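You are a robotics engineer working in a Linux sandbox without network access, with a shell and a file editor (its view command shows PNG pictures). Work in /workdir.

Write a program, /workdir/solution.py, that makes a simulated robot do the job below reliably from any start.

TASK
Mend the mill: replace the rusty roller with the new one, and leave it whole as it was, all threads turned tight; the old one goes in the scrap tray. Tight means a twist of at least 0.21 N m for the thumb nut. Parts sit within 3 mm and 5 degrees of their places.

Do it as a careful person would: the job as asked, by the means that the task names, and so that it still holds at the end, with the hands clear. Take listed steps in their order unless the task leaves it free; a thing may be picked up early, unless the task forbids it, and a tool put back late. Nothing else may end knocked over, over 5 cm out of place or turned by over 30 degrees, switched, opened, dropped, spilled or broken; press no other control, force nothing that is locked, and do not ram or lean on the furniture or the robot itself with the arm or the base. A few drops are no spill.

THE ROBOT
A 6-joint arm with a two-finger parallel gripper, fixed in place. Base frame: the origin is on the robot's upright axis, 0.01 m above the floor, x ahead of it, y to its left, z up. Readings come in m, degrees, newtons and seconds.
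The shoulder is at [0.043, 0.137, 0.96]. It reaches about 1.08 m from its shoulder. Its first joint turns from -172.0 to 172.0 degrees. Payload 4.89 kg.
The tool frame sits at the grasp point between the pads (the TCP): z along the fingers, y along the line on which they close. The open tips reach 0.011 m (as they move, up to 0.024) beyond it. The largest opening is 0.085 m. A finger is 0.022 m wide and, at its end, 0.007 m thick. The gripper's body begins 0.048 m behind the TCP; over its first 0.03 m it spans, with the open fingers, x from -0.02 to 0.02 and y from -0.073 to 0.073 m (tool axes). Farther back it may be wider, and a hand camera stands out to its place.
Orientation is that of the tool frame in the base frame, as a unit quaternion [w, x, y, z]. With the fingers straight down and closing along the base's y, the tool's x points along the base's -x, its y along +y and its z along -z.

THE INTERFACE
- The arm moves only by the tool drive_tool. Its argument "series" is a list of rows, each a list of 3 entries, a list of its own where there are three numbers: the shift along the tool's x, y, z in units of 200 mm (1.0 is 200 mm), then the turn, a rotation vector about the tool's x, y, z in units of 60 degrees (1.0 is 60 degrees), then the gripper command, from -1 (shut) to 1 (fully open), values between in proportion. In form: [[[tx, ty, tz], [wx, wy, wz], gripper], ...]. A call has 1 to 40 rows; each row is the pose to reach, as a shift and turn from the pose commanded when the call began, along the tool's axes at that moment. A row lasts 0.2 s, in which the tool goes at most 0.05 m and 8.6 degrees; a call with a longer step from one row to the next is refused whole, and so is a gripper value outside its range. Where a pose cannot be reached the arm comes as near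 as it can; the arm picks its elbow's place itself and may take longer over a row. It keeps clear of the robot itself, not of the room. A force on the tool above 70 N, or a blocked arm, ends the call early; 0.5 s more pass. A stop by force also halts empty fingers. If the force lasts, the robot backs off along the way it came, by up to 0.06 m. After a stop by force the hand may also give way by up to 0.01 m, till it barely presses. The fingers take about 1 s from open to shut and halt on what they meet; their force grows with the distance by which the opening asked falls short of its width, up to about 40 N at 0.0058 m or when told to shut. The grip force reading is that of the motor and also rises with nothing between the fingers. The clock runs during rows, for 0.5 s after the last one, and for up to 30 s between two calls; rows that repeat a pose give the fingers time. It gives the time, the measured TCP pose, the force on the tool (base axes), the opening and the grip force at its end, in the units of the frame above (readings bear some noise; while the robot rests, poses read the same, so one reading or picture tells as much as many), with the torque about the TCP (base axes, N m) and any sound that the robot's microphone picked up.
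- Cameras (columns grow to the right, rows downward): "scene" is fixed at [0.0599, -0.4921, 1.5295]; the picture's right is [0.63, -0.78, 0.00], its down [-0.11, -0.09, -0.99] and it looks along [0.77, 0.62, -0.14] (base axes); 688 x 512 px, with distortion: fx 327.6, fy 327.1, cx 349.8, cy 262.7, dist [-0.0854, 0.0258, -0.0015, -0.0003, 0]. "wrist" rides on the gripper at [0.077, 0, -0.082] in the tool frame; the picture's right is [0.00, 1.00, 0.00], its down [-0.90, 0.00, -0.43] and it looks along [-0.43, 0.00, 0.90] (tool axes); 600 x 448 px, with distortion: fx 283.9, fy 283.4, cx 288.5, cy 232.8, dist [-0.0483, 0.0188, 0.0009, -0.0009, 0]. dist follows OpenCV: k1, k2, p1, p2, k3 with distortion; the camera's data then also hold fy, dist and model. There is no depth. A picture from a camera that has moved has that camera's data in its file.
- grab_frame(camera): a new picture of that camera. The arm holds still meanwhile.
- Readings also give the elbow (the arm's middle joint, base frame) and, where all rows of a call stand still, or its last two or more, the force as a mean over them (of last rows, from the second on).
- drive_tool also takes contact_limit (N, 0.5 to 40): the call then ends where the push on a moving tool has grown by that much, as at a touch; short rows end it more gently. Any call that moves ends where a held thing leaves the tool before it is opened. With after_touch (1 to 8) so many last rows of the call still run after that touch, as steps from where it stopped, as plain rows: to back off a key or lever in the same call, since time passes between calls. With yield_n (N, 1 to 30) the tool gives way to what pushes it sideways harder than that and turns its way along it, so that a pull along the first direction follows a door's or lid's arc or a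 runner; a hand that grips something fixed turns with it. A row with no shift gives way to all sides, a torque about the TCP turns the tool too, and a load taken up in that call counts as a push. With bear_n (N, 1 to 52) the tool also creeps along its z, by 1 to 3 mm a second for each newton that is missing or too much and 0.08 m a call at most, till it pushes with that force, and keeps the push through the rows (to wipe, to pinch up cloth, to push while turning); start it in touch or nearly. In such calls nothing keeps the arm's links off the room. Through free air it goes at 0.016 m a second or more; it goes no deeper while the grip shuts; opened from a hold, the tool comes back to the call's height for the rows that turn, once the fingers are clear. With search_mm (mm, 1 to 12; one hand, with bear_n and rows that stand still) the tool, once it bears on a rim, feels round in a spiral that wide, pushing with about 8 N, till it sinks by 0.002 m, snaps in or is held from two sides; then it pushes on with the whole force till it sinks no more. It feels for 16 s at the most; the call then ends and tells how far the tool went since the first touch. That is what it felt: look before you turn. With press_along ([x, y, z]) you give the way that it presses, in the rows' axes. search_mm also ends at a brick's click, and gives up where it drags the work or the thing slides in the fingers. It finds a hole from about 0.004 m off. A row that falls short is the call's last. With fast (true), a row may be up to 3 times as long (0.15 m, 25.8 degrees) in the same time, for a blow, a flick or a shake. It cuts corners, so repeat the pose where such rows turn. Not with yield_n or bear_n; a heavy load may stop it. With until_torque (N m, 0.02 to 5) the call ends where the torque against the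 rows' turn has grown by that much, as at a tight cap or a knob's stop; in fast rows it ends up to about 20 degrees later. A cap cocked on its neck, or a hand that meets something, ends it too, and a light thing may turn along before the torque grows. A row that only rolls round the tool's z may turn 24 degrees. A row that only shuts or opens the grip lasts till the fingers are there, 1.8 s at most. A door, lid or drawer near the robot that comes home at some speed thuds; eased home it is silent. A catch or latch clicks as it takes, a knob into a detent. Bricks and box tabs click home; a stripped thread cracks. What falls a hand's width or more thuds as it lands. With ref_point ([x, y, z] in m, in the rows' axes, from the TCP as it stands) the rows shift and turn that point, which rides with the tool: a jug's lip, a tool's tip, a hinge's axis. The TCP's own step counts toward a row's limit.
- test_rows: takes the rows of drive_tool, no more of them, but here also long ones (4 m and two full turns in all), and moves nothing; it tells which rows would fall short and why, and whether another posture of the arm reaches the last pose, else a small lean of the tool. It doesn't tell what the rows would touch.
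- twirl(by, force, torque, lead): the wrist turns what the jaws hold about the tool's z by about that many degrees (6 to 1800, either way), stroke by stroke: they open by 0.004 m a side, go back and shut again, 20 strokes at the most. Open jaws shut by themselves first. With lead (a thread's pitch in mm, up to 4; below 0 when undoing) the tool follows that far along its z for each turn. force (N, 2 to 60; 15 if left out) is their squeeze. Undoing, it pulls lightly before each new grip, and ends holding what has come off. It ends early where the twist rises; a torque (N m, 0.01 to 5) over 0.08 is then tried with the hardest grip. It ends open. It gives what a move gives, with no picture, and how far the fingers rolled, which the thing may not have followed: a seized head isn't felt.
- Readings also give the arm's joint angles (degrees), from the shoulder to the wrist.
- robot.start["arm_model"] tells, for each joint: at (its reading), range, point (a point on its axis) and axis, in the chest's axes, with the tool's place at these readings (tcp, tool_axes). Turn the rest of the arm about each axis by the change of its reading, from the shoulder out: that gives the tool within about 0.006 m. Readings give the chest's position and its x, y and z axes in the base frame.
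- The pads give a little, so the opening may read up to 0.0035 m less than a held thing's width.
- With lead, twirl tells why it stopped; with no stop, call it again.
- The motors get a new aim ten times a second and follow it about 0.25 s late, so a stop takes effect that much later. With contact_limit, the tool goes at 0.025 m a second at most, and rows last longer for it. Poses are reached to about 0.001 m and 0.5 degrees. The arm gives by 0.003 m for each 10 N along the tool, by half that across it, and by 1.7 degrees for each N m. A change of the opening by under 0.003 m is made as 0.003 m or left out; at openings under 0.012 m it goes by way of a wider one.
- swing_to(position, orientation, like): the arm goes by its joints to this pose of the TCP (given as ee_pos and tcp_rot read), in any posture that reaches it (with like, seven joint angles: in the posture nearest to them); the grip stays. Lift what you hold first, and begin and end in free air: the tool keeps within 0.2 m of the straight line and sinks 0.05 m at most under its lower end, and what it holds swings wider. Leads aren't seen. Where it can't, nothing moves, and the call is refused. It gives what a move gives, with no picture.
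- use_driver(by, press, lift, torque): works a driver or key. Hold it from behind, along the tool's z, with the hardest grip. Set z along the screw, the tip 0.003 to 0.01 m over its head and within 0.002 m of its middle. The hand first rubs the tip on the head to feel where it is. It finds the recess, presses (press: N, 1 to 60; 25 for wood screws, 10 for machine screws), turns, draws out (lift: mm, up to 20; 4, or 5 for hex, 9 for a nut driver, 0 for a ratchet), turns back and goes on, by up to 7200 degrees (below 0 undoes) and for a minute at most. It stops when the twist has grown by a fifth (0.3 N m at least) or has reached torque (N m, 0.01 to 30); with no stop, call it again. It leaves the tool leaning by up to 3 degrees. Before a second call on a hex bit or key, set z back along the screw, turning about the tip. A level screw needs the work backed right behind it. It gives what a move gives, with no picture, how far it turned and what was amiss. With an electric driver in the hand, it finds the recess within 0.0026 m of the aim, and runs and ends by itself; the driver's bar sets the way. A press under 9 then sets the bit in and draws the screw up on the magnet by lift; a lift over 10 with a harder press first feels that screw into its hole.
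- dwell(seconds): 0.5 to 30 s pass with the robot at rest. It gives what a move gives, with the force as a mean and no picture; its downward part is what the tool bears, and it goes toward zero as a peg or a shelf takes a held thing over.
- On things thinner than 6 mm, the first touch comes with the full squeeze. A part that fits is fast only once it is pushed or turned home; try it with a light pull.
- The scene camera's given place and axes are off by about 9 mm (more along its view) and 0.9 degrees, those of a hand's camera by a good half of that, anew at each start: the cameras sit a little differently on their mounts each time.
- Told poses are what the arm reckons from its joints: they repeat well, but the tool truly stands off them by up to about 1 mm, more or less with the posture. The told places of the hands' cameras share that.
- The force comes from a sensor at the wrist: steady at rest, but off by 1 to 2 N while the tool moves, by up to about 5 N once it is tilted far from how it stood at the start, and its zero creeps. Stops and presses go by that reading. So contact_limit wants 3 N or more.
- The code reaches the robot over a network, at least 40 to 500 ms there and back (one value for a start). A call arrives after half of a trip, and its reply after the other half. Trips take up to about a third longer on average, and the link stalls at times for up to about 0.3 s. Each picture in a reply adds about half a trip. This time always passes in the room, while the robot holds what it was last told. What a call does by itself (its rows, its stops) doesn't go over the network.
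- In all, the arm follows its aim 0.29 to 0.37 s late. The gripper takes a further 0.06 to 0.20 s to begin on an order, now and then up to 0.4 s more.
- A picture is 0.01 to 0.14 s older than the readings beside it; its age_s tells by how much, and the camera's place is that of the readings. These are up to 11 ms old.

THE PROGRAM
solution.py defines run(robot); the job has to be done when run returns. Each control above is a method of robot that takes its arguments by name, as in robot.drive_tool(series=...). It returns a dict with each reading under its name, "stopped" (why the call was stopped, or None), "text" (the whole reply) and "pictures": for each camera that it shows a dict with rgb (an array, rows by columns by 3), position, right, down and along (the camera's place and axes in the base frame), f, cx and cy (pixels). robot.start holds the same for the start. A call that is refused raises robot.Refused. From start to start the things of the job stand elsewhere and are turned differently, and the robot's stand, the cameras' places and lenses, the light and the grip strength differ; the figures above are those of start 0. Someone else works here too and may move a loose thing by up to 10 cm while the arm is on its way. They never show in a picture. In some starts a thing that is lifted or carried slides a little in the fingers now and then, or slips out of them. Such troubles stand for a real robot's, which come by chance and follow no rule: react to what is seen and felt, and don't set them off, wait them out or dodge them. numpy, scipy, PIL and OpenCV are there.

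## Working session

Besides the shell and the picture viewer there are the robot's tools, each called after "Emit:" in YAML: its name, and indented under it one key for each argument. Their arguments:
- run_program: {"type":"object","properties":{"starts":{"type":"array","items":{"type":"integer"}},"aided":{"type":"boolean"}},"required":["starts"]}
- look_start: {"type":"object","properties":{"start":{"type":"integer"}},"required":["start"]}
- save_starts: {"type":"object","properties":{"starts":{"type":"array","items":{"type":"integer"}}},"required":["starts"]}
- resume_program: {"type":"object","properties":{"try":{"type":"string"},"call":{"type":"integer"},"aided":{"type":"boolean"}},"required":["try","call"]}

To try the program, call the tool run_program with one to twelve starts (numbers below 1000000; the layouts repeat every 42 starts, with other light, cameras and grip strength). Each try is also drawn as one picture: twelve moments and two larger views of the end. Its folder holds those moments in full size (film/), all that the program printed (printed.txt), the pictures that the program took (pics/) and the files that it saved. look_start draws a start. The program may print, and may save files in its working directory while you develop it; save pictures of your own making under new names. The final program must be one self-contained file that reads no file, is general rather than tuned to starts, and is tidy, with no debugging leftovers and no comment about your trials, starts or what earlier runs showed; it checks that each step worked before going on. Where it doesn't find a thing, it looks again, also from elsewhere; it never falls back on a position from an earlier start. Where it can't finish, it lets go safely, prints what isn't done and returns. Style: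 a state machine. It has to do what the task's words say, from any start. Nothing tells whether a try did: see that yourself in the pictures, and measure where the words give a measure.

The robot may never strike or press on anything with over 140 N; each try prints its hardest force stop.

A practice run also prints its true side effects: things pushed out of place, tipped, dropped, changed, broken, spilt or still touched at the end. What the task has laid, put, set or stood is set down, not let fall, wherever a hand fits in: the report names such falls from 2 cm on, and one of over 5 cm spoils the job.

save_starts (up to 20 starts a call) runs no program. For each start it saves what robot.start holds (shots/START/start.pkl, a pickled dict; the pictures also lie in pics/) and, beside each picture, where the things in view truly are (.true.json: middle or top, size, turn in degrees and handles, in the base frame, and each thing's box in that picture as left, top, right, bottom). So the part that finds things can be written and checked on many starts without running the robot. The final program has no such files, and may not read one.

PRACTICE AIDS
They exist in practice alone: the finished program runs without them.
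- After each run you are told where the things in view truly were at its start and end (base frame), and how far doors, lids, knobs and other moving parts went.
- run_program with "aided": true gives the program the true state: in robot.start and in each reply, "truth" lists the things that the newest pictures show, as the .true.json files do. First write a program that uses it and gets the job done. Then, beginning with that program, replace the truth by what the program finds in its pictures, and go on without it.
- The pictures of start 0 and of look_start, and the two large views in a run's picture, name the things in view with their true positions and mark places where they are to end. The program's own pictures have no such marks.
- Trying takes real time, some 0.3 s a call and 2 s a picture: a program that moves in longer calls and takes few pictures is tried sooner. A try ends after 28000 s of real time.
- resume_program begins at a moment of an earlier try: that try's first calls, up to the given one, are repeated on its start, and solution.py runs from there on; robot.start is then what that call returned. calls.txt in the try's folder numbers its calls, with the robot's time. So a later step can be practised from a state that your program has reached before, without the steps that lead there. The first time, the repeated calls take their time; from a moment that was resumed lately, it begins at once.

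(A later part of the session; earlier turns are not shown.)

```bash
cd /workdir && cat src/f_worker.py
```

```text
# ---------------------------------------------------------------- handling

Grip = namedtuple('Grip', 'pose width opening cost')        # pose: the tool in the part's frame
WEIGHTS = {NUT: 0.1, CRANK: 1.3, BRIDGE: 5.3, NEW_ROLLER: 7.0, RUSTY_ROLLER: 7.0}
JOINT_RADIUS = 60.0
PADS = Z * 12                                               # where the pads bear, in the tool frame
CARRY_HEIGHT = 45.0                                         # of a load over the table
OPEN_AIR = vec(0, -100, 220)                                # in the mill frame
AMPLE = 12.0                                                # room round the hand at a grip
UNTURNED = 40.0                                             # cost of a grip that can shift a part but not right it
PROBES = [(0, 0), (1, 0), (-1, 0), (0, 1), (0, -1), (2, 0), (-2, 0), (1, 1), (-1, -1), (1, -1), (-1, 1)]
# For parts that have tumbled: where the fingers can pinch them (middle, direction, width), how they can be put down
# on their way to upright, and where a pinch may lie on the pads (across, up).
PINCHES = {NUT: [(Z * 2.5, rot(Z * angle)[:, 0], 29.2) for angle in range(0, 180, 30)],
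           CRANK: [(KNOB, rot(Z * angle)[:, 0], 26) for angle in (0, 12, -12, 24, -24, 45, -45, 90)]
           + [(Z * 16, Y, 24), (vec(38, 0, 26), Z, 8)],
           BRIDGE: [(X * x, Y, 58) for x in (0, -17, 17)]
           + [(vec(x, y, 0), Z, 12) for x, y in ((0, -20), (30, 20), (-30, 20))]}
SIDES = {NUT: [rot(Y * 90) @ rot(Z * angle) for angle in range(0, 360, 30)], CRANK: [rot(X * 90), rot(X * -90)],
         BRIDGE: [rot(turn) for turn in (X * 35, X * -35, Y * 90, Y * -90)]}
BITES = [(0, 9), (4, 6), (-4, 6), (6.5, 4), (-6.5, 4), (8, 2), (-8, 2)]


def journal_grips(name, pose):
    """Grips from above on a standing roller's journal."""
    grips = []
    for lean in (0, 15, -15, 25, -25, 35, -35, 45):
        depth = (11.5 - 11 * np.sin(np.radians(abs(lean)))) / np.cos(np.radians(lean))
        grips += [Grip(Pose(Z * 125, down(heading, lean)).backed(tip_reach(12) - depth), 12, 30, abs(lean) / 8)
                  for heading in range(0, 360, 15)]
    return grips


def body_grips(name, pose):
    """Grips across a roller's body at its centre of weight; where it lies, from above or shallow and askew."""
    if pose.tilt > 20:
        over, leans = bearing(pose.R[2]), {55: 0, 65: 1, 80: 8, 95: 9, 115: 10}
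        sides = [(0, 11, 0), (15, 11, 2), (-15, 11, 2), (30, 17, 6), (-30, 17, 6)]
    else:
        over, leans = bearing(-pose.p @ pose.R), {55: 0, 65: 1}
        sides = [(side, 11, abs(side) / 60) for side in range(-120, 121, 20)]
    return [Grip(Pose(Z * 59, down(over + side + 180 * (way > 0), way * lean)).backed(back), 40.5, opening,
                 cost + leans[lean] + (60 - opening) / 4)
            for lean, way, opening, (side, back, cost) in product(leans, (1, -1), (60, 52), sides)]


def plain_grips(name, pose):
    """Grips from above on a nut, the bridge or the crank; at the crank a slight lean adds to the reach."""
    if name == 'crank':
        return [Grip(Pose(Z * 27.5, rot(Y * 3) @ down(heading)), 24, 45, cost) for heading, cost in ((180, 0), (0, 8))]
    if name == 'bridge':
        return [Grip(Pose([x, 0, 16], down(heading)), 58, 75, cost) for x, heading, cost
                in ((-17, 0, 0), (17, 180, 2), (17, 0, 6), (-17, 180, 6), (-30, 0, 12), (30, 180, 12))]
    outward = bearing(pose.p) - pose.yaw
    return [Grip(Pose(Z * 18, down(outward + side)), 29.2, 45, abs(side) / 60) for side in range(-90, 91, 30)]


def stays_above(shape, turn, tool, width):
    """True if the hand, at `tool` in the part's frame, keeps off the table with the part resting at this turn."""
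    tool = resting(shape, turn, np.zeros(3)) @ tool
    return (angle_between(tool.axis, -Z) < 68 and tool(CAMERA_BODY.corners)[:, 2].min() > 14
            and tool(hand_shape(width).corners)[:, 2].min() > 0.7)


def ways_to_rest(shape, pose):
    """Turns for putting down a part that is taken at this pose, with their costs: upright, on a side, as it lies."""
    sides = [side for side in SIDES[shape] if Pose(R=side).tilt < pose.tilt - 20]
    return [(RESTS[shape][0][0], 0), *[(side, 20) for side in sides], (pose.R, UNTURNED)]


def slanted_grips(name, pose):
    """Grips on a tumbled part; the nearer to upright it can be put down, the less they cost."""
    shape, grips = SHAPES[name], []
    for (middle, way, width), side, angle in product(PINCHES[shape], (1, -1), range(0, 360, 10)):
        closing, along = side * way, rot(way * angle) @ (X if way[2] else Z)
        axes = np.c_[np.cross(closing, along), closing, along]
        for across, depth in BITES if pose.R[2] @ along < -0.3 else []:
            tool = Pose(middle - axes @ (across, 0, tip_reach(width) - depth), axes)
            if (stays_above(shape, pose.R, tool, width) and gap(hand_shape(width + 16), tool, shape, Pose(), 5) > 3
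                    and gap(CAMERA_BODY, tool, shape, Pose(), 12) > 10):
                turn, cost = next(way for way in ways_to_rest(shape, pose) if stays_above(shape, way[0], tool, width))
                slant = max(angle_between(pose.R @ along, -Z), angle_between(turn @ along, -Z))
                grips.append(Grip(tool, width, width + 16, cost + 9 - depth + slant / 30))
    if shape is BRIDGE:     # as the last resort, by the middle bush
        grips += [Grip(Pose([*DRIVE_AT, 8 + tip_reach(25)], down(heading)), 25.2, 40, 65) for heading in (90, -90)]
    return grips


def righting_grips(name, pose):
    return [grip for grip in slanted_grips(name, pose) if grip.cost < UNTURNED]


def tip_touches(name, pose):
    """The shut finger tips just over the middle of a lying part, or else over the crank's knob."""
    cloud, grips = pose(SHAPES[name].cloud), []
    for spot, cost in [(cloud.mean(0), 0)] + [(pose(KNOB), 8)] * (name == 'crank'):
        top = cloud[np.argmax(cloud[:, 2] - 0.3 * np.linalg.norm((cloud - spot)[:, :2], axis=1))]
        top = vec(*spot[:2], top[2]) if name in STUDS else top
        grips += [Grip(pose.inv() @ Pose(top + Z * (3 + abs(pitch) / 6), down(heading, pitch)).backed(tip_reach(0)),
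                       0, 0, cost + abs(pitch) / 10)
                  for heading in range(0, 360, 15) for pitch in (0, 15, -15, 30, 40, 50)]
    return grips


class Worker:
    """The arm at the bench: it looks, travels, picks up and puts down."""

    def __init__(self, robot):
        self.arm = Arm(robot)
        self.mount, self.gains, self.bench, self.views = np.zeros(7), None, None, []
        self.held = self.grip = self.taken_from = None
        self.hold = self.seen_hold = None                   # the held part in the tool frame, as reckoned and as seen

    # -- moving about

    def load(self, tool):
        return [(SHAPES[self.held], tool @ self.hold)] if self.held else []

    def lowest(self, tool):
        bodies = [(hand_shape(self.arm.width), tool), (CAMERA_BODY, tool)] + self.load(tool)
        return min(pose(shape.corners)[:, 2].min() for shape, pose in bodies)

    def room(self, tool, opening, load=(), skip=()):
        """The clearance round the arm with the tool at this pose; far below zero if it is out of reach."""
        if not self.arm.kin.reaches(tool):
            return -99.0
        hand, floor = hand_shape(opening), self.bench.floor
        if min(pose(shape.corners)[:, 2].min() for shape, pose in [(hand, tool), *load]) < floor - 0.5:
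            return -50.0
        joints = self.bench.distance(self.arm.kin.solve(tool)['chain'][1:], skip, JOINT_RADIUS + 30) - JOINT_RADIUS
        return min(joints, tool(CAMERA_BODY.corners)[:, 2].min() - floor - 10,
                   self.bench.clearance([(CAMERA_BODY, tool)], skip, 40) - 10,
                   self.bench.clearance([(hand, tool), *load], skip))

    def within_reach(self, pose):
        """The pose, moved in or out till the arm reaches it."""
        inward = unit((self.arm.kin.origin - pose.p) * (1, 1, 0))
        shifts = sorted(range(-150, 400, 10), key=abs)
        return next((pose.shifted(inward * s) for s in shifts if self.arm.kin.reaches(pose.shifted(inward * s))), pose)

    def route_to(self, goal, start=None):
        """The lowest way up, across and down to the goal that leaves ample room; None if there is none.

        A load is rather carried round a thing than over it, so that it would not fall far.
        A slanted hand may begin and end along its own axis.
        """
        start, best = start or self.arm.aim, (1.0, None)
        wanted, step, detours = (14, 12, (0, 40, -40, 80, -80)) if self.held else (22, 25, (0,))
        ends = [[pose] + [pose.backed(100)] * (angle_between(pose.axis, -Z) > 18) for pose in (start, goal)]
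        for first, last in product(*ends):
            low = max(first.p[2], last.p[2])
            for height, detour in product(np.arange(low, max(low + 1, self.bench.mill.p[2] + 270), step), detours):
                up, over = self.within_reach(first.at_height(height)), self.within_reach(last.at_height(height))
                aside, ahead = detour * unit(np.cross(over.p - up.p, Z)), 0.1 * (over.p - up.p)
                corners = [up.shifted(aside + ahead), over.shifted(aside - ahead)] if detour else []
                if all(self.bench.from_edge(corner.p) > 80 for corner in corners):
                    route = [start, first, up, *corners, over, last, goal]
                    best = max(best, (self.route_merit(route, wanted, best[0]), route), key=lambda option: option[0])
                if best[0] >= wanted:
                    return best[1]
        return best[1]

    def route_merit(self, route, wanted, to_beat):
        """The least room along a route, with an allowance near its ends; crossing low counts against it."""
        legs = [self.arm.path(a, b, 15, 12) for a, b in zip(route, route[1:])]
        across, merit = sum(legs[2:-2], []), wanted
        if len(across) > 4:
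            level = self.bench.floor + CARRY_HEIGHT if self.held else self.bench.skyline()
            merit += min(min(self.lowest(pose) for pose in across) - level, 0) / 10
        for pose in sum(legs[:2] + legs[-2:], across):
            if merit <= to_beat:
                break
            room = self.room(pose, self.arm.width, self.load(pose))
            from_end = min(norm(pose.p - end.p) + norm(rotvec(pose.R @ end.R.T)) for end in (route[0], route[-1]))
            if from_end < 8 or room > np.clip(from_end / 8, 1, 5):
                room += max(0.0, wanted + 3 - 0.2 * from_end)
            merit = min(merit, room)
        return merit

    def travel(self, goal):
        """Moves to the goal, by feel where it is narrow; if there is no direct way, by way of the open air."""
        arm, routes = self.arm, [self.route_to(goal)]
        for axes in (goal.R, arm.aim.R):
            if None in routes:
                midway = self.within_reach(Pose(self.bench.mill(OPEN_AIR), axes))
                routes = [self.route_to(midway), self.route_to(goal, midway)]
        if None in routes:
            raise Trouble('there is no free way for the arm')
        for pose in sum(routes, [])[1:]:
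            change = arm.aim.inv() @ pose
            if norm(change.p) > 0.5 or norm(rotvec(change.R)) > 0.3:
                narrow = any(self.room(tool, arm.width) < 5 for tool in arm.path(arm.aim, pose, 15, 12))
                if narrow and arm.feel(pose, limit=10, step=5):
                    raise Bumped('the hand has met something')
                arm.go(pose, 15 if self.held or pose is goal else 28)

    # -- looking

    def see(self):
        tool = self.arm.pose
        return View(self.arm.picture(), [(hand_shape(self.arm.width), tool)] + self.load(tool), self.mount, self.gains)

    def sight_lines(self, target):
        """Tool axes for looking, each with the direction in which the target is to lie; a held part only turns."""
        if not self.held:
            return [(down(heading, max(0, slant - 16)), down(heading, slant)[:, 2])
                    for slant in (8, 28, 45) for heading in bearing(target) + np.arange(-135, 136, 45)]
        turned = [rot(Z * angle) @ self.arm.aim.R for angle in range(0, 360, 45)]
        return [(axes, min((axes @ unit([up, side, 1]) for up in (0, -0.4)), key=lambda sight: sight[2]))
                for axes in turned for side in (-0.5, 0.5)]

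    def inspect(self, target, earlier=(), nearest=200, skip=()):
        """A new view of the target, from a side that the earlier views don't have."""
        probes = target + vec(*[(x, y, 0) for x in (-25, 0, 25) for y in (-25, 0, 25)])
        things, skyline, options = self.bench.things(*skip), self.bench.skyline(), []
        for axes, sight in self.sight_lines(target):
            tools = [Pose(target - d * sight - axes @ CAMERA_AT, axes) for d in range(nearest, 520, 40)]
            tool = next((t for t in tools if self.lowest(t) > skyline and self.arm.kin.reaches(t, 15, 160)
                         and self.room(t, self.arm.width, self.load(t)) > 20), None)
            if tool is not None:
                eye = tool(CAMERA_AT)
                hidden = np.any([s.hides(p.inv()(eye), p.inv()(probes)) for s, p in things + self.load(tool)], 0)
                novelty = min([angle_between(sight, target - view.eye.p) for view in earlier] + [32])
                options.append((2 * novelty - 100 * hidden.mean() - 0.1 * norm(target - eye)
                                - 0.3 * angle_between(sight, -Z) - 0.05 * norm(rotvec(axes @ self.arm.aim.R.T)), tool))
        for _, tool in sorted(options, key=lambda option: -option[0])[:6]:
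            if self.route_to(tool):
                self.travel(tool)
                return self.see()
        raise NoView('there is no place to look from')

    def two_views(self, name, target, earlier=(), nearest=200):
        if not self.held and self.arm.opening < 70 and self.room(self.arm.aim, 85) > 8:
            self.arm.jaws(85)
        first = self.inspect(target, earlier, nearest, (name,))
        return [first, self.inspect(target, [*earlier, first], nearest, (name,))]

    def confirm(self, name, views):
        """True if the views show the thing about where it was; its pose is then refined."""
        bench, pose = self.bench, self.bench.poses[name]
        found = bench.settle(name, views, pose, 2.0 * (abs(wrap(pose.tilt, 180)) > 4))
        if bench.merit(name, views, found) < FOUND:
            return False
        bench.poses[name] = found
        return True

    def unmoved(self, name, view):
        """True if the one view shows the thing just where it was."""
        bench, pose = self.bench, self.bench.poses[name]
        found = bench.settle(name, [view], pose, 0.0)
        return norm((found.p - pose.p)[:2]) < 3 and bench.merit(name, [view], found) > 0.7 * FOUND

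    def locate(self, name):
        """Looks at a loose thing from two sides, and searches for it if it isn't where it was."""
        views = self.two_views(name, self.bench.poses[name](SHAPES[name].middle))
< truncated lines 259-294 >
...as_known(self, view, place):
        """Checks the loose things round a place; false if one of them has been moved."""
        bench = self.bench
        odd = [spot for spot in bench.strangers([view], 10, 16) if norm((spot - place)[:2]) < 200]
        doubtful = [name for name in bench.loose() if any(norm(bench.place_of(name) - spot) < 260 for spot in odd)
                    or self.held and norm((bench.place_of(name) - place)[:2]) < 40]
        moved = [name for name in doubtful if not self.unmoved(name, view)]
        shifts = [norm(bench.poses[name].p - self.locate(name).p) for name in moved]
        return max(shifts, default=0.0) < 4

    # -- picking up

    def best_place(self, name, hold, opening, poses):
        """The room for the hand and the pose: the first of a part's poses with ample room, else the one with most."""
        best = (-99.0, None)
        for pose in poses:
            tool, room = pose @ hold.inv(), AMPLE
            for check in (tool, tool.backed(45), tool.raised(35)):
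                if room > max(best[0], 0):
                    room = min(room, self.room(check, opening, skip=(name,)))
            if room > best[0] and self.arm.kin.reaches(tool, roll=165):
                best = (room, pose)
            if best[0] >= AMPLE:
                break
        return best

    def choose(self, name, pose, grips, places=None, least=1.0):
        """The grip with most room, both at the pose and at one of `places(hold)`; None if none has the least room."""
        best = (-np.inf, None)
        for grip in sorted(grips(name, pose), key=lambda g: g.cost):
            if best[0] >= AMPLE - grip.cost:
                break
            hold, needed = grip.pose.inv(), max(least, best[0] + grip.cost)
            room = self.best_place(name, hold, grip.opening, [pose])[0]
            if places and room > needed:
                room = min(room, self.best_place(name, hold, grip.opening, places(hold))[0])
            if room > needed:
                best = (room - grip.cost, grip)
        return best[1]

    def reach_for(self, name, grips, places=None):
        """Brings the open fingers round a part, with the best of its `grips(name, pose)`."""
        arm, bench = self.arm, self.bench
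        loose = name not in bench.seated
        for attempt in range(5):
            if loose:
                self.locate(name)
            grip = self.choose(name, bench.poses[name], grips, places)
            if grip is None:
                if grips is tip_touches:
                    bench.disprove(name)
                raise Trouble('the hand has no room at the ' + name)
            tool = bench.poses[name] @ grip.pose
            if self.room(arm.aim, grip.opening) < 15:
                arm.go(self.within_reach(arm.aim.raised(20)), 10)
            arm.jaws(grip.opening)
            if not self.approach(tool.backed(45), tool.p):
                continue
            if loose and attempt < 2 and not self.unmoved(name, self.see()):
                continue
            arm.go(tool.backed(36), 8, within=0.5)
            touched = arm.feel(tool, step=4)
            if norm(arm.pose.p - tool.p) < 2 or not touched:
                arm.go(arm.pose.raised(0.7) if touched else tool, within=0.5)
                self.grip = grip
                return
            arm.go(arm.pose.backed(norm(tool.backed(45).p - arm.pose.p)), 8)
        raise Trouble('the fingers do not get round the ' + name)

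    def approach(self, tool, place):
        """Travels to the pose.  If that is down among the loose things, it first looks; false if anything has moved."""
        level = self.bench.skyline()
        if self.held:
            level = min(level, max(self.lowest(self.arm.aim) - 3, self.bench.floor + CARRY_HEIGHT + 5))
        depth, opening = level - self.lowest(tool), self.arm.opening
        if depth > 0:
            self.travel(self.within_reach(tool.raised(depth + 3)))
            if self.held and not self.check_hold() or not self.all_as_known(self.see(), place):
                return False
        if self.arm.opening != opening:
            self.arm.jaws(opening)
        self.travel(tool)
        return True

    def take(self, name):
        """Shuts the fingers on the part and notes how it looks in them."""
        arm = self.arm
        arm.jaws(0)
        if abs(arm.width - self.grip.width) > 3.5:
            if arm.width < 3 and name not in self.bench.seated:
                self.bench.disprove(name)
            arm.jaws(self.grip.opening)
            raise Trouble('the fingers did not shut on the ' + name)
        self.bench.seated.discard(name)
        self.bench.phantoms[name].clear()
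        self.taken_from = self.bench.poses.pop(name)
        hold = arm.pose.inv() @ self.taken_from
        self.held, arm.held_width = name, arm.width
        self.hold = hold.shifted(-Y * hold(self.grip.pose(PADS))[1])
        self.seen_hold = self.sight_hold(self.see(), self.hold, 0)[0]

    def sight_hold(self, view, hold, slid):
        """How the part seems to sit in the fingers if it may have `slid` so far from `hold`, and the merit."""
        tool, shape = self.arm.pose, SHAPES[self.held]
        view.riders = view.riders[:1]
        pads, covers = tool(PADS), self.bench.things()
        guesses = [(tool @ hold, 0.5)]
        if slid:
            steps = np.linspace(-slid, slid, 16 + slid // 2)
            shifts = vec(*[(x, 0, z + 4) for x in steps for z in steps]) @ tool.R.T
            tilted = [(tool @ hold).turned(tool.R[:, 1] * 2.2 * step, pads) for step in steps]
            scores = np.array([likeness([view], shape, pose, covers, shifts, 2.0) for pose in tilted])
            guesses += [(tilted[k].shifted(shifts[scores[k].argmax()]), 3.0) for k in np.argsort(-scores.max(1))[:3]]
            guesses.append((tool @ hold, 3.0))
        found = [fit([view], shape, guess, [play, 0.7, play, 0.3, play, play if 'roller' in self.held else 0.5],
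                     covers, tool.R, pads, (8, 6, 4, 3, 2, 1.5, 1.5))[0] for guess, play in guesses]
        merits = [self.bench.merit(self.held, [view], pose) for pose in found]
        slides = [tool.inv() @ pose @ hold.inv() for pose in found]
        best = int(np.argmax([merit - 0.02 * norm(slide(PADS) - PADS) - 0.01 * norm(rotvec(slide.R))
                              for merit, slide in zip(merits, slides)]))
        before, after = tool(hold(shape.cloud)), found[best](shape.cloud)
        plain = np.linalg.norm(view.project(after) - view.project(before), axis=1).mean() > 1.5
        if slid and not (plain and np.linalg.norm(after - before, axis=1).max() > 1 and merits[best] > 0.5 * FOUND):
            return hold, merits[best]
        return slides[best] @ hold, merits[best]

    def check_hold(self):
        """Allows for any slide of the part since it was last seen in the fingers; false if it has swung round."""
        view = self.see()
        near, far = (self.sight_hold(view, self.seen_hold, slid) for slid in (10, 30))
        seen = self.sight_hold(view, far[0], 10)[0] if far[1] > near[1] + 0.3 else near[0]
        slide = seen @ self.seen_hold.inv()
        self.hold, self.seen_hold = slide @ self.hold, seen
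        return norm(rotvec(slide.R)) < 8

    def lift(self, height):
        """Raises the part just taken; if it sticks, it is left where it was."""
        arm, name, start = self.arm, self.held, self.arm.aim
        if arm.feel(start.raised(height), limit=25, step=4):
            arm.feel(start, limit=40)
            self.release()
            raise Trouble('the %s does not come away' % name)

    def draw_out(self, name, grips):
        """Slides a part to where one of the grips has room, with the shut finger tips on its top."""
        arm, bench, shape = self.arm, self.bench, SHAPES[name]
        self.locate_near(name, 30)
        pose, spot = bench.poses[name], bench.place_of(name)

        def merit(shift):
            rooms = [bench.clearance([(shape, pose.shifted(share * shift))], (name,)) for share in (0.1, 0.3, 0.6, 1)]
            return 4 * min(rooms) + sum(rooms) + bench.handiness(spot + shift, arm.kin.origin)

        shifts = [length * rot(Z * angle)[:, 0] for length in (60, 110) for angle in range(0, 360, 15)]
        shifts = sorted(shifts, key=merit, reverse=True)[:12]
        shift = next((s for s in shifts if self.choose(name, pose.shifted(s), grips, least=4)), shifts[0])
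        self.reach_for(name, tip_touches, lambda hold: [pose.shifted(shift)])
        arm.feel(arm.aim.raised(-12), limit=4)
        start = arm.aim
        arm.bear([start] * 5 + arm.path(start, start.shifted(shift), 3.5, 2), 5 + 2 * WEIGHTS[shape])
        bench.poses[name] = pose.shifted(shift)
        arm.go(arm.pose.raised(15), 5)
        self.get_clear()
        self.search(name)

    # -- putting down

    def tool_for(self, pose):
        return pose @ self.hold.inv()

    def carry(self, places, height):
        """Brings the held part to this height over the best of its `places(hold)`, and gives that place."""
        for attempt in range(5):
            room, pose = self.best_place(self.held, self.hold, self.grip.opening, places(self.hold))
            if room < 0:
                break
            over = self.tool_for(pose.raised(height + 12))
            if self.approach(over, pose(SHAPES[self.held].middle)) and self.check_hold():
                self.arm.go(self.tool_for(pose.raised(height)), 6, within=0.4)
                return pose
        raise Trouble('there is no free place for the ' + self.held)

    def release(self):
        arm = self.arm
        self.bench.poses[self.held], self.held = arm.pose @ self.hold, None
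        arm.jaws(self.grip.opening)
        arm.go(self.within_reach(arm.pose.backed(45)), 8)

    def let_go(self, hanging):
        """Lets the support take the part's weight, opens and backs away."""
        self.arm.ease(hanging + WEIGHTS[SHAPES[self.held]] + 0.5)
        self.release()

    def set_down(self, pose):
        """Lowers the held part till it rests at the pose, and lets go."""
        arm, goal = self.arm, self.tool_for(pose)
        hanging = arm.weigh()
        if not arm.feel(goal.raised(-8), limit=4) or arm.pose.p[2] > goal.p[2] + 6:
            arm.go(arm.pose.raised(20), 8)
            raise Trouble('the %s did not come to rest where it should' % self.held)
        self.let_go(hanging)

    def table_places(self, name, turn=np.eye(3), yaws=(0,)):
        return self.bench.parking(name, [rot(Z * yaw) @ turn for yaw in yaws], self.arm.kin.origin)

    def handy(self, poses, grips=None, places=None):
        """The first few of the poses to which the held part can be brought, and taken on with one of the grips."""
        name, opening = self.held, self.grip.opening
        return list(islice((pose for pose in poses if self.best_place(name, self.hold, opening, [pose])[0] > 4
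                            and self.route_to(self.tool_for(pose.raised(40)))
                            and (not grips or self.choose(name, pose, grips, places, least=7))), 8))

    def parking_places(self, hold):
        """Poses on the table for the held part: upright if the grip allows, else where a new grip can right it."""
        name, shape, grip = self.held, SHAPES[self.held], self.grip
        for turn, _ in ways_to_rest(shape, self.taken_from):
            yaw = bearing(self.arm.pose.R[:, 1]) - bearing(turn @ grip.pose.R[:, 1])
            poses = self.table_places(name, turn, yaw + vec(0, 45, -45, 90, -90, 135, -135, 180))
            if angle_between(grip.pose.axis, -Z) < 5:
                return poses
            if stays_above(shape, turn, grip.pose, grip.width):
                poses = self.handy(poses, righting_grips if Pose(R=turn).tilt > 45 else None)
                if poses:
                    return poses
        return []

    def park(self):
        self.set_down(self.carry(self.parking_places, 14))

    def insert(self, seat, entry, pace=0.0, twist=0.0, slack=2.5):
        """Lowers the held part from `entry` onto the seat, and gives the upward force while it still hung free.

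        Where it catches, it is jiggled, then tried `pace` aside and `twist` turned.
        With no pace, it feels round in a spiral.
        """
        arm, height, clear = self.arm, entry + 3, self.tool_for(seat.raised(entry + 15))
        hanging = arm.weigh()
        for count, (ahead, aside) in enumerate(PROBES if pace else PROBES[:4]):
            if count % 3 == 1 and not self.check_hold():
                break
            side = unit(arm.pose.R[:, 1] * (1, 1, 0))
            goal = self.tool_for(seat.spun(twist * (0, 1, -1)[count % 3]))
            goal = goal.shifted(pace * (ahead * np.cross(side, Z) + aside * side))
            arm.go(goal.raised(height), 6, within=0.4)
            touched = arm.feel(goal.raised(-slack - 4), limit=3.5, step=1.2)
            sinking = touched
            while sinking and arm.pose.p[2] - goal.p[2] > slack:
                sinking = (arm.press(4, 0.6 * pace) if pace else arm.press(6, search_mm=5)) > 2
            height = arm.pose.p[2] - goal.p[2]
            if touched and -slack - 3 < height < slack:
                return hanging
            height = height + 3 if height > 0 else entry + 3
            arm.go(arm.pose.at_height(goal.p[2] + height), 6)
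        arm.go(clear, 6)
        raise Trouble('the %s does not go onto its seat' % self.held)

    # -- after a trouble

    def get_clear(self):
        """Backs out and rises by feel, till hand and load are in free air."""
        arm = self.arm
        arm.aim = arm.pose
        for step in range(10):
            if self.room(arm.aim, arm.width, self.load(arm.aim)) > 15 and self.lowest(arm.aim) > self.bench.floor + 40:
                break
            goal = arm.aim.raised(20) if self.held or step > 1 else arm.aim.backed(20)
            arm.feel(self.within_reach(goal), limit=20, step=5)

    def take_stock(self):
        """Rises and looks at every loose thing again."""
        high = self.arm.aim.raised(max(self.bench.mill.p[2] + 40 - self.lowest(self.arm.aim), 0))
        self.arm.feel(self.within_reach(high), limit=10, step=5)
        for name in self.bench.loose():
            self.locate(name)

    def find_fallen(self):
        """Finds the part that has slipped out: back where it was taken from, on its seat, or somewhere below."""
        bench, name, last = self.bench, self.held, self.arm.pose @ self.hold
        shape, self.held, self.arm.held_width = SHAPES[name], None, 0.0
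        near = [pose for pose in (self.taken_from, bench.seat(name)) if norm((pose.p - last.p)[:2]) < 12]
        fallen = resting(shape, last.R, vec(*last(shape.middle)[:2], bench.floor))
        bench.poses[name] = (near + [fallen])[0]
        self.get_clear()
        if near and self.confirm(name, self.two_views(name, near[0](shape.middle))):
            return
        bench.poses[name] = fallen
        self.search(name)
```

```bash
cd /workdir && cat src/g_job.py
```

```text
# ---------------------------------------------------------------- the job

TORQUE = 0.36                       # N m asked of the wrist for a nut
SURVEY = [(0, 10, 150, 90, 0), (70, -40, 150, 165, 15), (-200, -30, 160, 90, 0), (-70, -40, 150, 15, 15),
          (150, -30, 160, 90, 0), (330, 20, 160, 125, 0), (60, -120, 150, 80, 25)]      # x, y, z, heading, pitch
SECOND_LOOKS = [(350, 0), (100, 130), (100, -130), (-200, -80), (-200, 130)]           # spots on the table
LYING = 85.5                        # a roller's tilt when it lies on its gear and its body
ENTRY = {CRANK: 22, BRIDGE: 44, NUT: 9}     # how far a part is lifted till it comes free
THREAD = 7.5                        # how far over its seat a nut's thread begins


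def laid_down(hold):
    """The axes of a roller that lies along x under the hand that holds it."""
    return rot(Y * LYING) @ rot(-Z * bearing(hold.inv().axis))


def all_turns(poses):
    return [pose.spun(angle) for pose in poses for angle in range(0, 360, 20)]


class Job(Worker):
    """The steps of the repair.  Each checks its own result and may be run again after a trouble."""

    def find_mill(self):
        arm = self.arm
        outward = bearing(arm.pose.p)
        home = rot(Z * outward) @ vec(np.clip(norm(arm.pose.p[:2]), 640, 700), 0, np.clip(arm.pose.p[2], 1130, 1180))
        arm.go(arm.aim.at_height(max(home[2], arm.aim.p[2])).shifted((home - arm.aim.p) * (0.3, 0.3, 0)))
        arm.go(Pose(home, arm.aim.R))
        doubtful = []
        for turn in (0, -50, 50, -100, 100):
            arm.go(Pose(home, down(outward + turn, 15)))
            merit, guess = spot_mill([self.see()])
            if merit < 0.85:
                doubtful.append((merit, guess))
            elif self.survey(guess):
                return
        if not any(self.survey(guess) for merit, guess in sorted(doubtful, key=lambda d: -d[0]) if merit > 0.4):
            raise Trouble('the mill is not to be seen')

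    def survey(self, guess):
        """Views what may be the mill from all sides; true if it is, and the bench is then laid out."""
        arm, views = self.arm, []
        for side in (-9, 9):
            place = rot(Z * (bearing(guess.p) + side)) @ vec(np.clip(norm(guess.p[:2]) - 130, 500, 720), 0, 1110)
            arm.go(self.within_reach(Pose(place, down(bearing(guess.p) - 2 * side, 8))))
            views.append(self.see())
        merit, mill = spot_mill(views)
        mill = max((mill, mill.spun(180)), key=lambda pose: pose.R[:, 1] @ pose.p)
        if merit < 0.5 or calibrate(views, mill, self.mount, 30)[2] < 0.5:
            return False
        for x, y, z, heading, pitch in SURVEY:
            arm.go(self.within_reach(mill @ Pose([x, y, z], down(heading, pitch))))
            views.append(self.see())
        mill, mount, agreement = calibrate(views, mill, self.mount, 30)
        if agreement < 0.55:
            arm.go(self.within_reach(arm.aim.at_height(1130)))
            return False
        self.mount, self.bench, self.views = mount, Bench(mill), views
        self.gains = self.bench.colour_gains(views)
        for view in views:
            view.sort_colours(self.gains)
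        self.bench.chart(views, 160)
        return True

    def gauge_mill(self):
        """Feels the bridge's height, and fits mill and camera again with close views."""
        arm, mill = self.arm, self.bench.mill
        touch = mill @ Pose([-58, 12, 6 + tip_reach(0)], down(0))
        self.travel(touch.raised(45))
        views = self.views + [self.see()]
        arm.jaws(0)
        arm.go(touch.raised(20), 8, within=0.5)
        hanging = arm.weigh()
        touched = arm.feel(touch.raised(-8), limit=3.5, step=1.2)
        arm.ease(hanging + 2)
        error = arm.pose.p[2] - touch.p[2]
        arm.go(touch.raised(45), 8)
        arm.jaws(85)
        if not touched or abs(error) > 6:
            raise Trouble('the bridge is not felt where it is seen')
        self.travel(self.within_reach(mill @ Pose([88, 0, 75], down(180))))
        views.append(self.see())
        mill, self.mount, _ = calibrate(views, mill.raised(error), self.mount, 0.01)
        self.bench, self.views = Bench(mill), views
        self.bench.chart(views, 160)

    def find_things(self):
        bench, views = self.bench, self.views
        elsewhere = [bench.mill([x, y, TABLE]) for x, y in SECOND_LOOKS]
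        for name in ('tray', 'stand', 'new roller'):
            pose, merit = bench.find(name, views)
            if pose and merit < SURE:
                views = views + self.two_views(name, pose(SHAPES[name].middle))
                pose, merit = bench.find(name, views)
            for place in elsewhere:
                if merit > FOUND:
                    break
                views = views + [self.inspect(place, views, 320)]
                pose, merit = bench.find(name, views)
            if merit > 0.7 * FOUND:
                bench.poses[name] = pose
                bench.lost.discard(name)
            elif name != 'stand':
                raise Trouble('the %s is not to be seen' % name)
        bench.chart(views, 45)
        self.views = []

    # -- crank, nuts and bridge

    def set_upright(self, name):
        """A part that lies so that it can't be gripped from above is stood on the free table."""
        if name in self.bench.lost:
            self.search(name)
        for _ in range(6):
            pose = self.bench.poses[name]
            if self.choose(name, pose, plain_grips) or self.bench.mounted(name):
                break
            if self.choose(name, pose, slanted_grips, least=2):
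                self.reach_for(name, slanted_grips)
                self.take(name)
                self.lift(25)
                self.park()
                self.search(name)
            else:
                self.draw_out(name, slanted_grips)

    def pick(self, name):
        """Takes up a part, off the mill or from where it lies."""
        self.set_upright(name)
        self.reach_for(name, plain_grips)
        mounted = self.bench.mounted(name)
        if mounted and name in STUDS:
            if 'come off' not in self.arm.twirl(-1):
                self.arm.jaws(self.grip.opening)
                raise Trouble('the %s does not come off' % name)
            self.bench.poses[name] = self.arm.pose @ self.grip.pose.inv()
        self.take(name)
        self.lift(ENTRY[SHAPES[name]] + 7 if mounted else 20)
        if mounted:
            self.pass_behind()

    def pass_behind(self):
        """The crank leaves and nears the mill by its back, so that a fall would end far from the table's edge."""
        pose = self.bench.seat('crank').raised(ENTRY[CRANK] + 9).shifted(self.bench.mill.R @ Y * 95)
        tool = self.within_reach(self.tool_for(pose))
        if self.held == 'crank' and self.route_to(tool):
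            self.travel(tool)

    def take_off(self, name):
        """Gets a part off the mill and upright onto the table."""
        bench, pose = self.bench, self.bench.poses[name]
        in_reach = self.choose(name, pose, plain_grips) or self.choose(name, pose, slanted_grips)
        if name in bench.lost or bench.height_of(name) < 40 and not in_reach:
            return      # it has fallen, and has to wait till the mill is open
        self.set_upright(name)
        if bench.height_of(name) > 6:
            self.pick(name)
            self.park()

    def take_off_bridge(self):
        if 'bridge' in self.bench.lost:
            self.search('bridge')
        self.take_off('bridge')

    def gather(self):
        """With the mill open, looks again for what is lost and fetches out what has fallen in."""
        for name in ('bridge', 'crank', *STUDS):
            if name in self.bench.lost:
                self.search(name)
            self.take_off(name)

    def put_aside(self):
        name = self.held
        if 'roller' not in name:
            self.park()
        elif self.grip.width > 20:
            self.set_down(self.carry(lambda hold: self.handy(self.lying_places(name, hold)), 14))
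        else:
            self.stand_down(lambda hold: all_turns(self.standing_places(name)))

    def fit_nut(self, name):
        arm, bench = self.arm, self.bench
        self.pick(name)
        start = bench.seat(name).raised(THREAD)
        ahead = bearing(start.p) - bearing(-self.tool_for(start).R[:, 0])
        start = self.carry(lambda hold: [start.spun(ahead + side) for side in (0, 45, -45, 90, -90)], 12)
        arm.ease(self.insert(start, ENTRY[NUT], slack=4) + 2)
        bench.poses[name], self.held = start, None
        arm.jaws(self.grip.opening)
        arm.go(start @ self.grip.pose, 4, within=0.5)
        tight = 'rose to the torque' in arm.twirl(1, torque=TORQUE)
        arm.jaws(self.grip.opening)
        arm.go(arm.pose.raised(45), 8)
        if not (self.sits(name) and tight):
            raise Trouble('the %s does not go tight on the bridge' % name)

    def put_on(self, name, **search):
        self.pick(name)
        self.pass_behind()
        seat, entry = self.bench.seat(name), ENTRY[SHAPES[name]]
        seat = self.carry(lambda hold: [Pose(seat.p).spun(seat.yaw)], entry + 5)
        self.let_go(self.insert(seat, entry, **search))
        if not self.sits(name):
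            raise Trouble('the %s does not sit in its place' % name)

    def sits(self, name, views=None):
        """Looks whether a part is in its place on the mill."""
        bench, shape, roller = self.bench, SHAPES[name], 'roller' in name
        seat, mark = bench.seat(name), Z * 100 if roller else shape.middle
        views = views or self.two_views(name, seat(mark), nearest=160)
        pose = fit(views, shape, seat, [3, 3, 3, 3, 3, 5], bench.things(name))[0]
        error = seat.inv() @ pose
        off = error(mark) - mark
        turned = abs(error.yaw) > (4.5 if shape in (CRANK, BRIDGE, DRIVE_ROLLER) else 180)
        if (bench.merit(name, views, pose) > 0.75 * FOUND and not turned and error.tilt < 4.5
                and norm(off[:2]) < 2.5 and abs(off[2]) < (5 if roller else 2.5)):
            bench.poses[name] = seat
            bench.seated.add(name)
            return True
        bench.seated.discard(name)
        return False

    def seat_bushes(self):
        """The bushes only stick in the bridge, and a knock can push them up: the finger tips press them home."""
        arm, mill, opening = self.arm, self.bench.mill, 14
        for at in AXLES:
            tools = [mill @ Pose([*at, 16 + tip_reach(opening)], down(heading)) for heading in (105, 15, -75, -165)]
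            tool = max(tools, key=lambda pose: self.room(pose.raised(35), opening))
            self.travel(tool.raised(35))
            arm.jaws(opening)
            arm.go(tool.raised(28), 8, within=0.4)
            hanging = arm.weigh()
            arm.feel(tool.raised(-3), limit=4)
            arm.ease(hanging + 3)
            for force in (22, 35, 45):
                if 0.8 < arm.pose.p[2] - tool.p[2] < 15:
                    arm.press(force)
                    arm.ease(hanging + 3)
            rise = arm.pose.p[2] - tool.p[2]
            arm.go(tool.raised(45), 8)
            if rise > 2:
                raise Trouble('a bush does not go home')

    # -- the rollers

    def aside(self, name):
        """The level direction in which a roller comes clear of the other two."""
        x = self.bench.mill.inv()(self.bench.seat(name).p)[0]
        return self.bench.mill.R @ (Y if name == 'drive roller' else unit([x, -44, 0]))

    def standing_places(self, name):
        """Upright poses for a roller: in the stand if that is free, else on the table."""
        bench = self.bench
        spots = [Pose(bench.poses['stand'](Z * 7))] if 'stand' in bench.poses else []
        spots = [spot for spot in spots if bench.clearance([(SHAPES[name], spot)], (name, 'stand')) > 8]
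        return spots + self.table_places(name)[:1]

    def lying_places(self, name, hold):
        return self.table_places(name, laid_down(hold), range(0, 360, 45))

    def stand_down(self, places):
        """Stands the held roller on its lower pin."""
        pose = self.carry(places, 18)
        if pose.p[2] > self.bench.floor + 4:
            self.let_go(self.insert(pose, 13, pace=2.8, slack=5))
        else:
            self.set_down(pose)

    def tray_places(self, hold):
        """Poses of the rusty roller lying on the tray's floor, with the hand above it."""
        tray = self.bench.poses['tray']
        return [resting(RUSTY_ROLLER, rot(Z * (tray.yaw + way + slant)) @ laid_down(hold), tray([0, along, 4]))
                for slant, along, way in product((0, 15, -15), (0, 18, -18), (90, -90))]

    def mill_places(self, name):
        """A roller's poses in its socket with the teeth in mesh, as a function of the hold."""
        seat = self.bench.seat(name)
        return lambda hold: [seat.spun(angle) for angle in np.arange(0, 360, 90 if name == 'drive roller' else TOOTH)]

    def spots_for(self, name, grips, places):
        """The standing places from which the roller can be taken on with one of the grips, at all turns."""
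        return all_turns([spot for spot in self.standing_places(name) if self.choose(name, spot, grips, places)])

    def pick_roller(self, name, places=None):
        """Takes a standing roller by its journal; from its socket it is led out round the drive roller's gear."""
        arm = self.arm
        self.reach_for(name, journal_grips, places)
        mounted = self.bench.mounted(name)
        self.take(name)
        self.lift(19 if mounted else 25)
        if mounted:
            arm.go(arm.aim.shifted(6 * self.aside(name) + 2 * Z), 3)
            arm.go(arm.aim.raised(14), 5)
            arm.go(arm.aim.shifted(20 * self.aside(name)), 5)

    def clear_tray(self):
        """A new roller that lies in or against the tray is stood up elsewhere."""
        poses = self.bench.poses
        if 'new roller' in self.bench.loose() and gap(NEW_ROLLER, poses['new roller'], TRAY, poses['tray']) < 8:
            self.stand_up('new roller')

    def draw_rusty_roller(self):
        """Stands the rusty roller where it can be taken by its body."""
        name, pose = 'rusty roller', self.bench.poses['rusty roller']
        on_table = self.bench.height_of(name) < 11
        if pose.tilt < 20 and not (on_table and self.choose(name, pose, body_grips, self.tray_places)):
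            self.pick_roller(name)
            self.stand_down(lambda hold: self.spots_for(name, body_grips, self.tray_places))

    def scrap_rusty_roller(self):
        name = 'rusty roller'
        if self.scrapped():
            return
        self.clear_tray()
        self.draw_rusty_roller()
        self.pick_by_body(name, self.tray_places)
        self.set_down(self.carry(self.tray_places, 30))
        if not self.scrapped():
            raise Trouble('the rusty roller does not lie in the tray')

    def scrapped(self):
        """Looks whether both ends of the rusty roller are within the tray."""
        ends = self.locate('tray').inv()(self.locate('rusty roller')([Z * 0, Z * RUSTY_ROLLER.high]))
        return bool((abs(ends) < TRAY.high + (2, 2, 25)).all())

    def pick_by_body(self, name, places=None):
        pose = self.bench.poses[name]
        if pose.tilt > 20 and not self.choose(name, pose, body_grips):
            self.draw_out(name, body_grips)
        self.reach_for(name, body_grips, places)
        self.take(name)
        self.lift(25)

    def stand_up(self, name):
        """Stands a roller where its journal is free for the fingers; out of a tight spot it is first laid elsewhere."""
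        spots, pose = self.spots_for(name, journal_grips, self.mill_places(name)), self.bench.poses[name]
        if pose.tilt > 20 and not self.choose(name, pose, body_grips, lambda hold: spots):
            self.pick_by_body(name)
            places = self.handy(self.lying_places(name, self.hold), body_grips, lambda hold: spots)
            self.set_down(self.carry(lambda hold: places, 14))
            spots = self.spots_for(name, journal_grips, self.mill_places(name))
        self.pick_by_body(name, lambda hold: spots)
        self.stand_down(lambda hold: self.spots_for(name, journal_grips, self.mill_places(name)))

    def fit_roller(self, name):
        arm, places, aside = self.arm, self.mill_places(name), self.aside(name)
        pose = self.locate(name)
        if pose.tilt > 20 or not self.choose(name, pose, journal_grips, places):
            self.stand_up(name)
        self.pick_roller(name, places)
        seat = self.best_place(name, self.hold, self.grip.opening, places(self.hold))[1]
        self.carry(lambda hold: [seat.shifted(26 * aside + 20 * Z)], 13)
        arm.go(self.tool_for(seat.shifted(5 * aside).raised(33)), 5)
        arm.go(self.tool_for(seat.shifted(5 * aside).raised(19)), 5)
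        self.let_go(self.insert(seat, 16, pace=1.5, twist=5, slack=4))
        if not self.sits(name):
            raise Trouble('the %s does not stand in its socket' % name)

    def check_rollers(self, *names):
        """Puts back any of these rollers that has been knocked out of its place."""
        views = self.two_views(None, self.bench.mill(-25 * Z))
        for name in [name for name in names if not self.sits(name, views)]:
            if not self.sits(name):
                self.fit_roller(name)

    def fit_new_roller(self):
        self.check_rollers('drive roller', 'sound roller')
        if not (self.bench.mounted('new roller') and self.sits('new roller')):
            self.fit_roller('new roller')

    def fit_bridge(self):
        if self.bench.height_of('bridge') < 40:
            self.check_rollers('drive roller', 'sound roller', 'new roller')
        self.put_on('bridge', pace=1.0)

    # -- ending

    def recover(self, trouble):
        """Leaves the hand empty and in free air, with every part accounted for."""
        if self.bench is None:
            self.arm.aim = self.arm.pose
            self.arm.feel(self.within_reach(self.arm.pose.at_height(1130)), limit=20, step=5)
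        elif isinstance(trouble, Slipped):
            self.find_fallen()
        else:
            self.get_clear()
            if isinstance(trouble, Bumped):
                self.take_stock()
            if self.held:
                self.check_hold()
                self.put_aside()

    def put_down_here(self):
        """The last resort for a held part: straight down till it touches."""
        if self.held:
            self.arm.feel(self.arm.pose.raised(self.bench.floor - self.lowest(self.arm.pose) - 10))
            self.release()

    def withdraw(self):
        self.travel(self.within_reach(self.bench.mill @ Pose(OPEN_AIR, down(90))))


# Each state: what is done in it, and the state that follows.
STATES = {
    'find the mill': (Job.find_mill, 'gauge the mill'),
    'gauge the mill': (Job.gauge_mill, 'find the loose things'),
    'find the loose things': (Job.find_things, 'take off the crank'),
    'take off the crank': (lambda job: job.take_off('crank'), 'undo the left nut'),
    'undo the left nut': (lambda job: job.take_off('left nut'), 'undo the right nut'),
    'undo the right nut': (lambda job: job.take_off('right nut'), 'take off the bridge'),
    'take off the bridge': (Job.take_off_bridge, 'clear the tray'),
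    'clear the tray': (Job.clear_tray, 'draw the rusty roller'),
    'draw the rusty roller': (Job.draw_rusty_roller, 'scrap the rusty roller'),
    'scrap the rusty roller': (Job.scrap_rusty_roller, 'gather the parts'),
    'gather the parts': (Job.gather, 'fit the new roller'),
    'fit the new roller': (Job.fit_new_roller, 'put on the bridge'),
    'put on the bridge': (Job.fit_bridge, 'tighten the left nut'),
    'tighten the left nut': (lambda job: job.fit_nut('left nut'), 'tighten the right nut'),
    'tighten the right nut': (lambda job: job.fit_nut('right nut'), 'seat the bushes'),
    'seat the bushes': (Job.seat_bushes, 'put on the crank'),
    'put on the crank': (lambda job: job.put_on('crank', twist=4), 'check the tray'),
    'check the tray': (Job.scrap_rusty_roller, 'withdraw'),
    'withdraw': (Job.withdraw, None),
}
TRIES = 8


def give_up(job, state, trouble):
    """Lets go safely and tells what is left."""
    steps = (lambda: job.recover(trouble), job.put_down_here, job.withdraw)
    for step in steps if job.bench else steps[:1]:
        try:
            step()
        except (Trouble, job.arm.robot.Refused) as further:
            print('While letting go:', further)
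    left = []
    while state:
        left.append(state)
        state = STATES[state][1]
    print('Not done:', '; '.join(left))


def run(robot):
    job, state, troubles = Job(robot), 'find the mill', []
    while state and len(troubles) < TRIES:
        step, following = STATES[state]
        try:
            if troubles:
                job.recover(troubles[-1])
            step(job)
            state, troubles = following, []
        except (Trouble, robot.Refused) as trouble:
            print('Trouble in "%s": %s' % (state, trouble))
            troubles.append(trouble)
    if state:
        give_up(job, state, troubles[-1])
```

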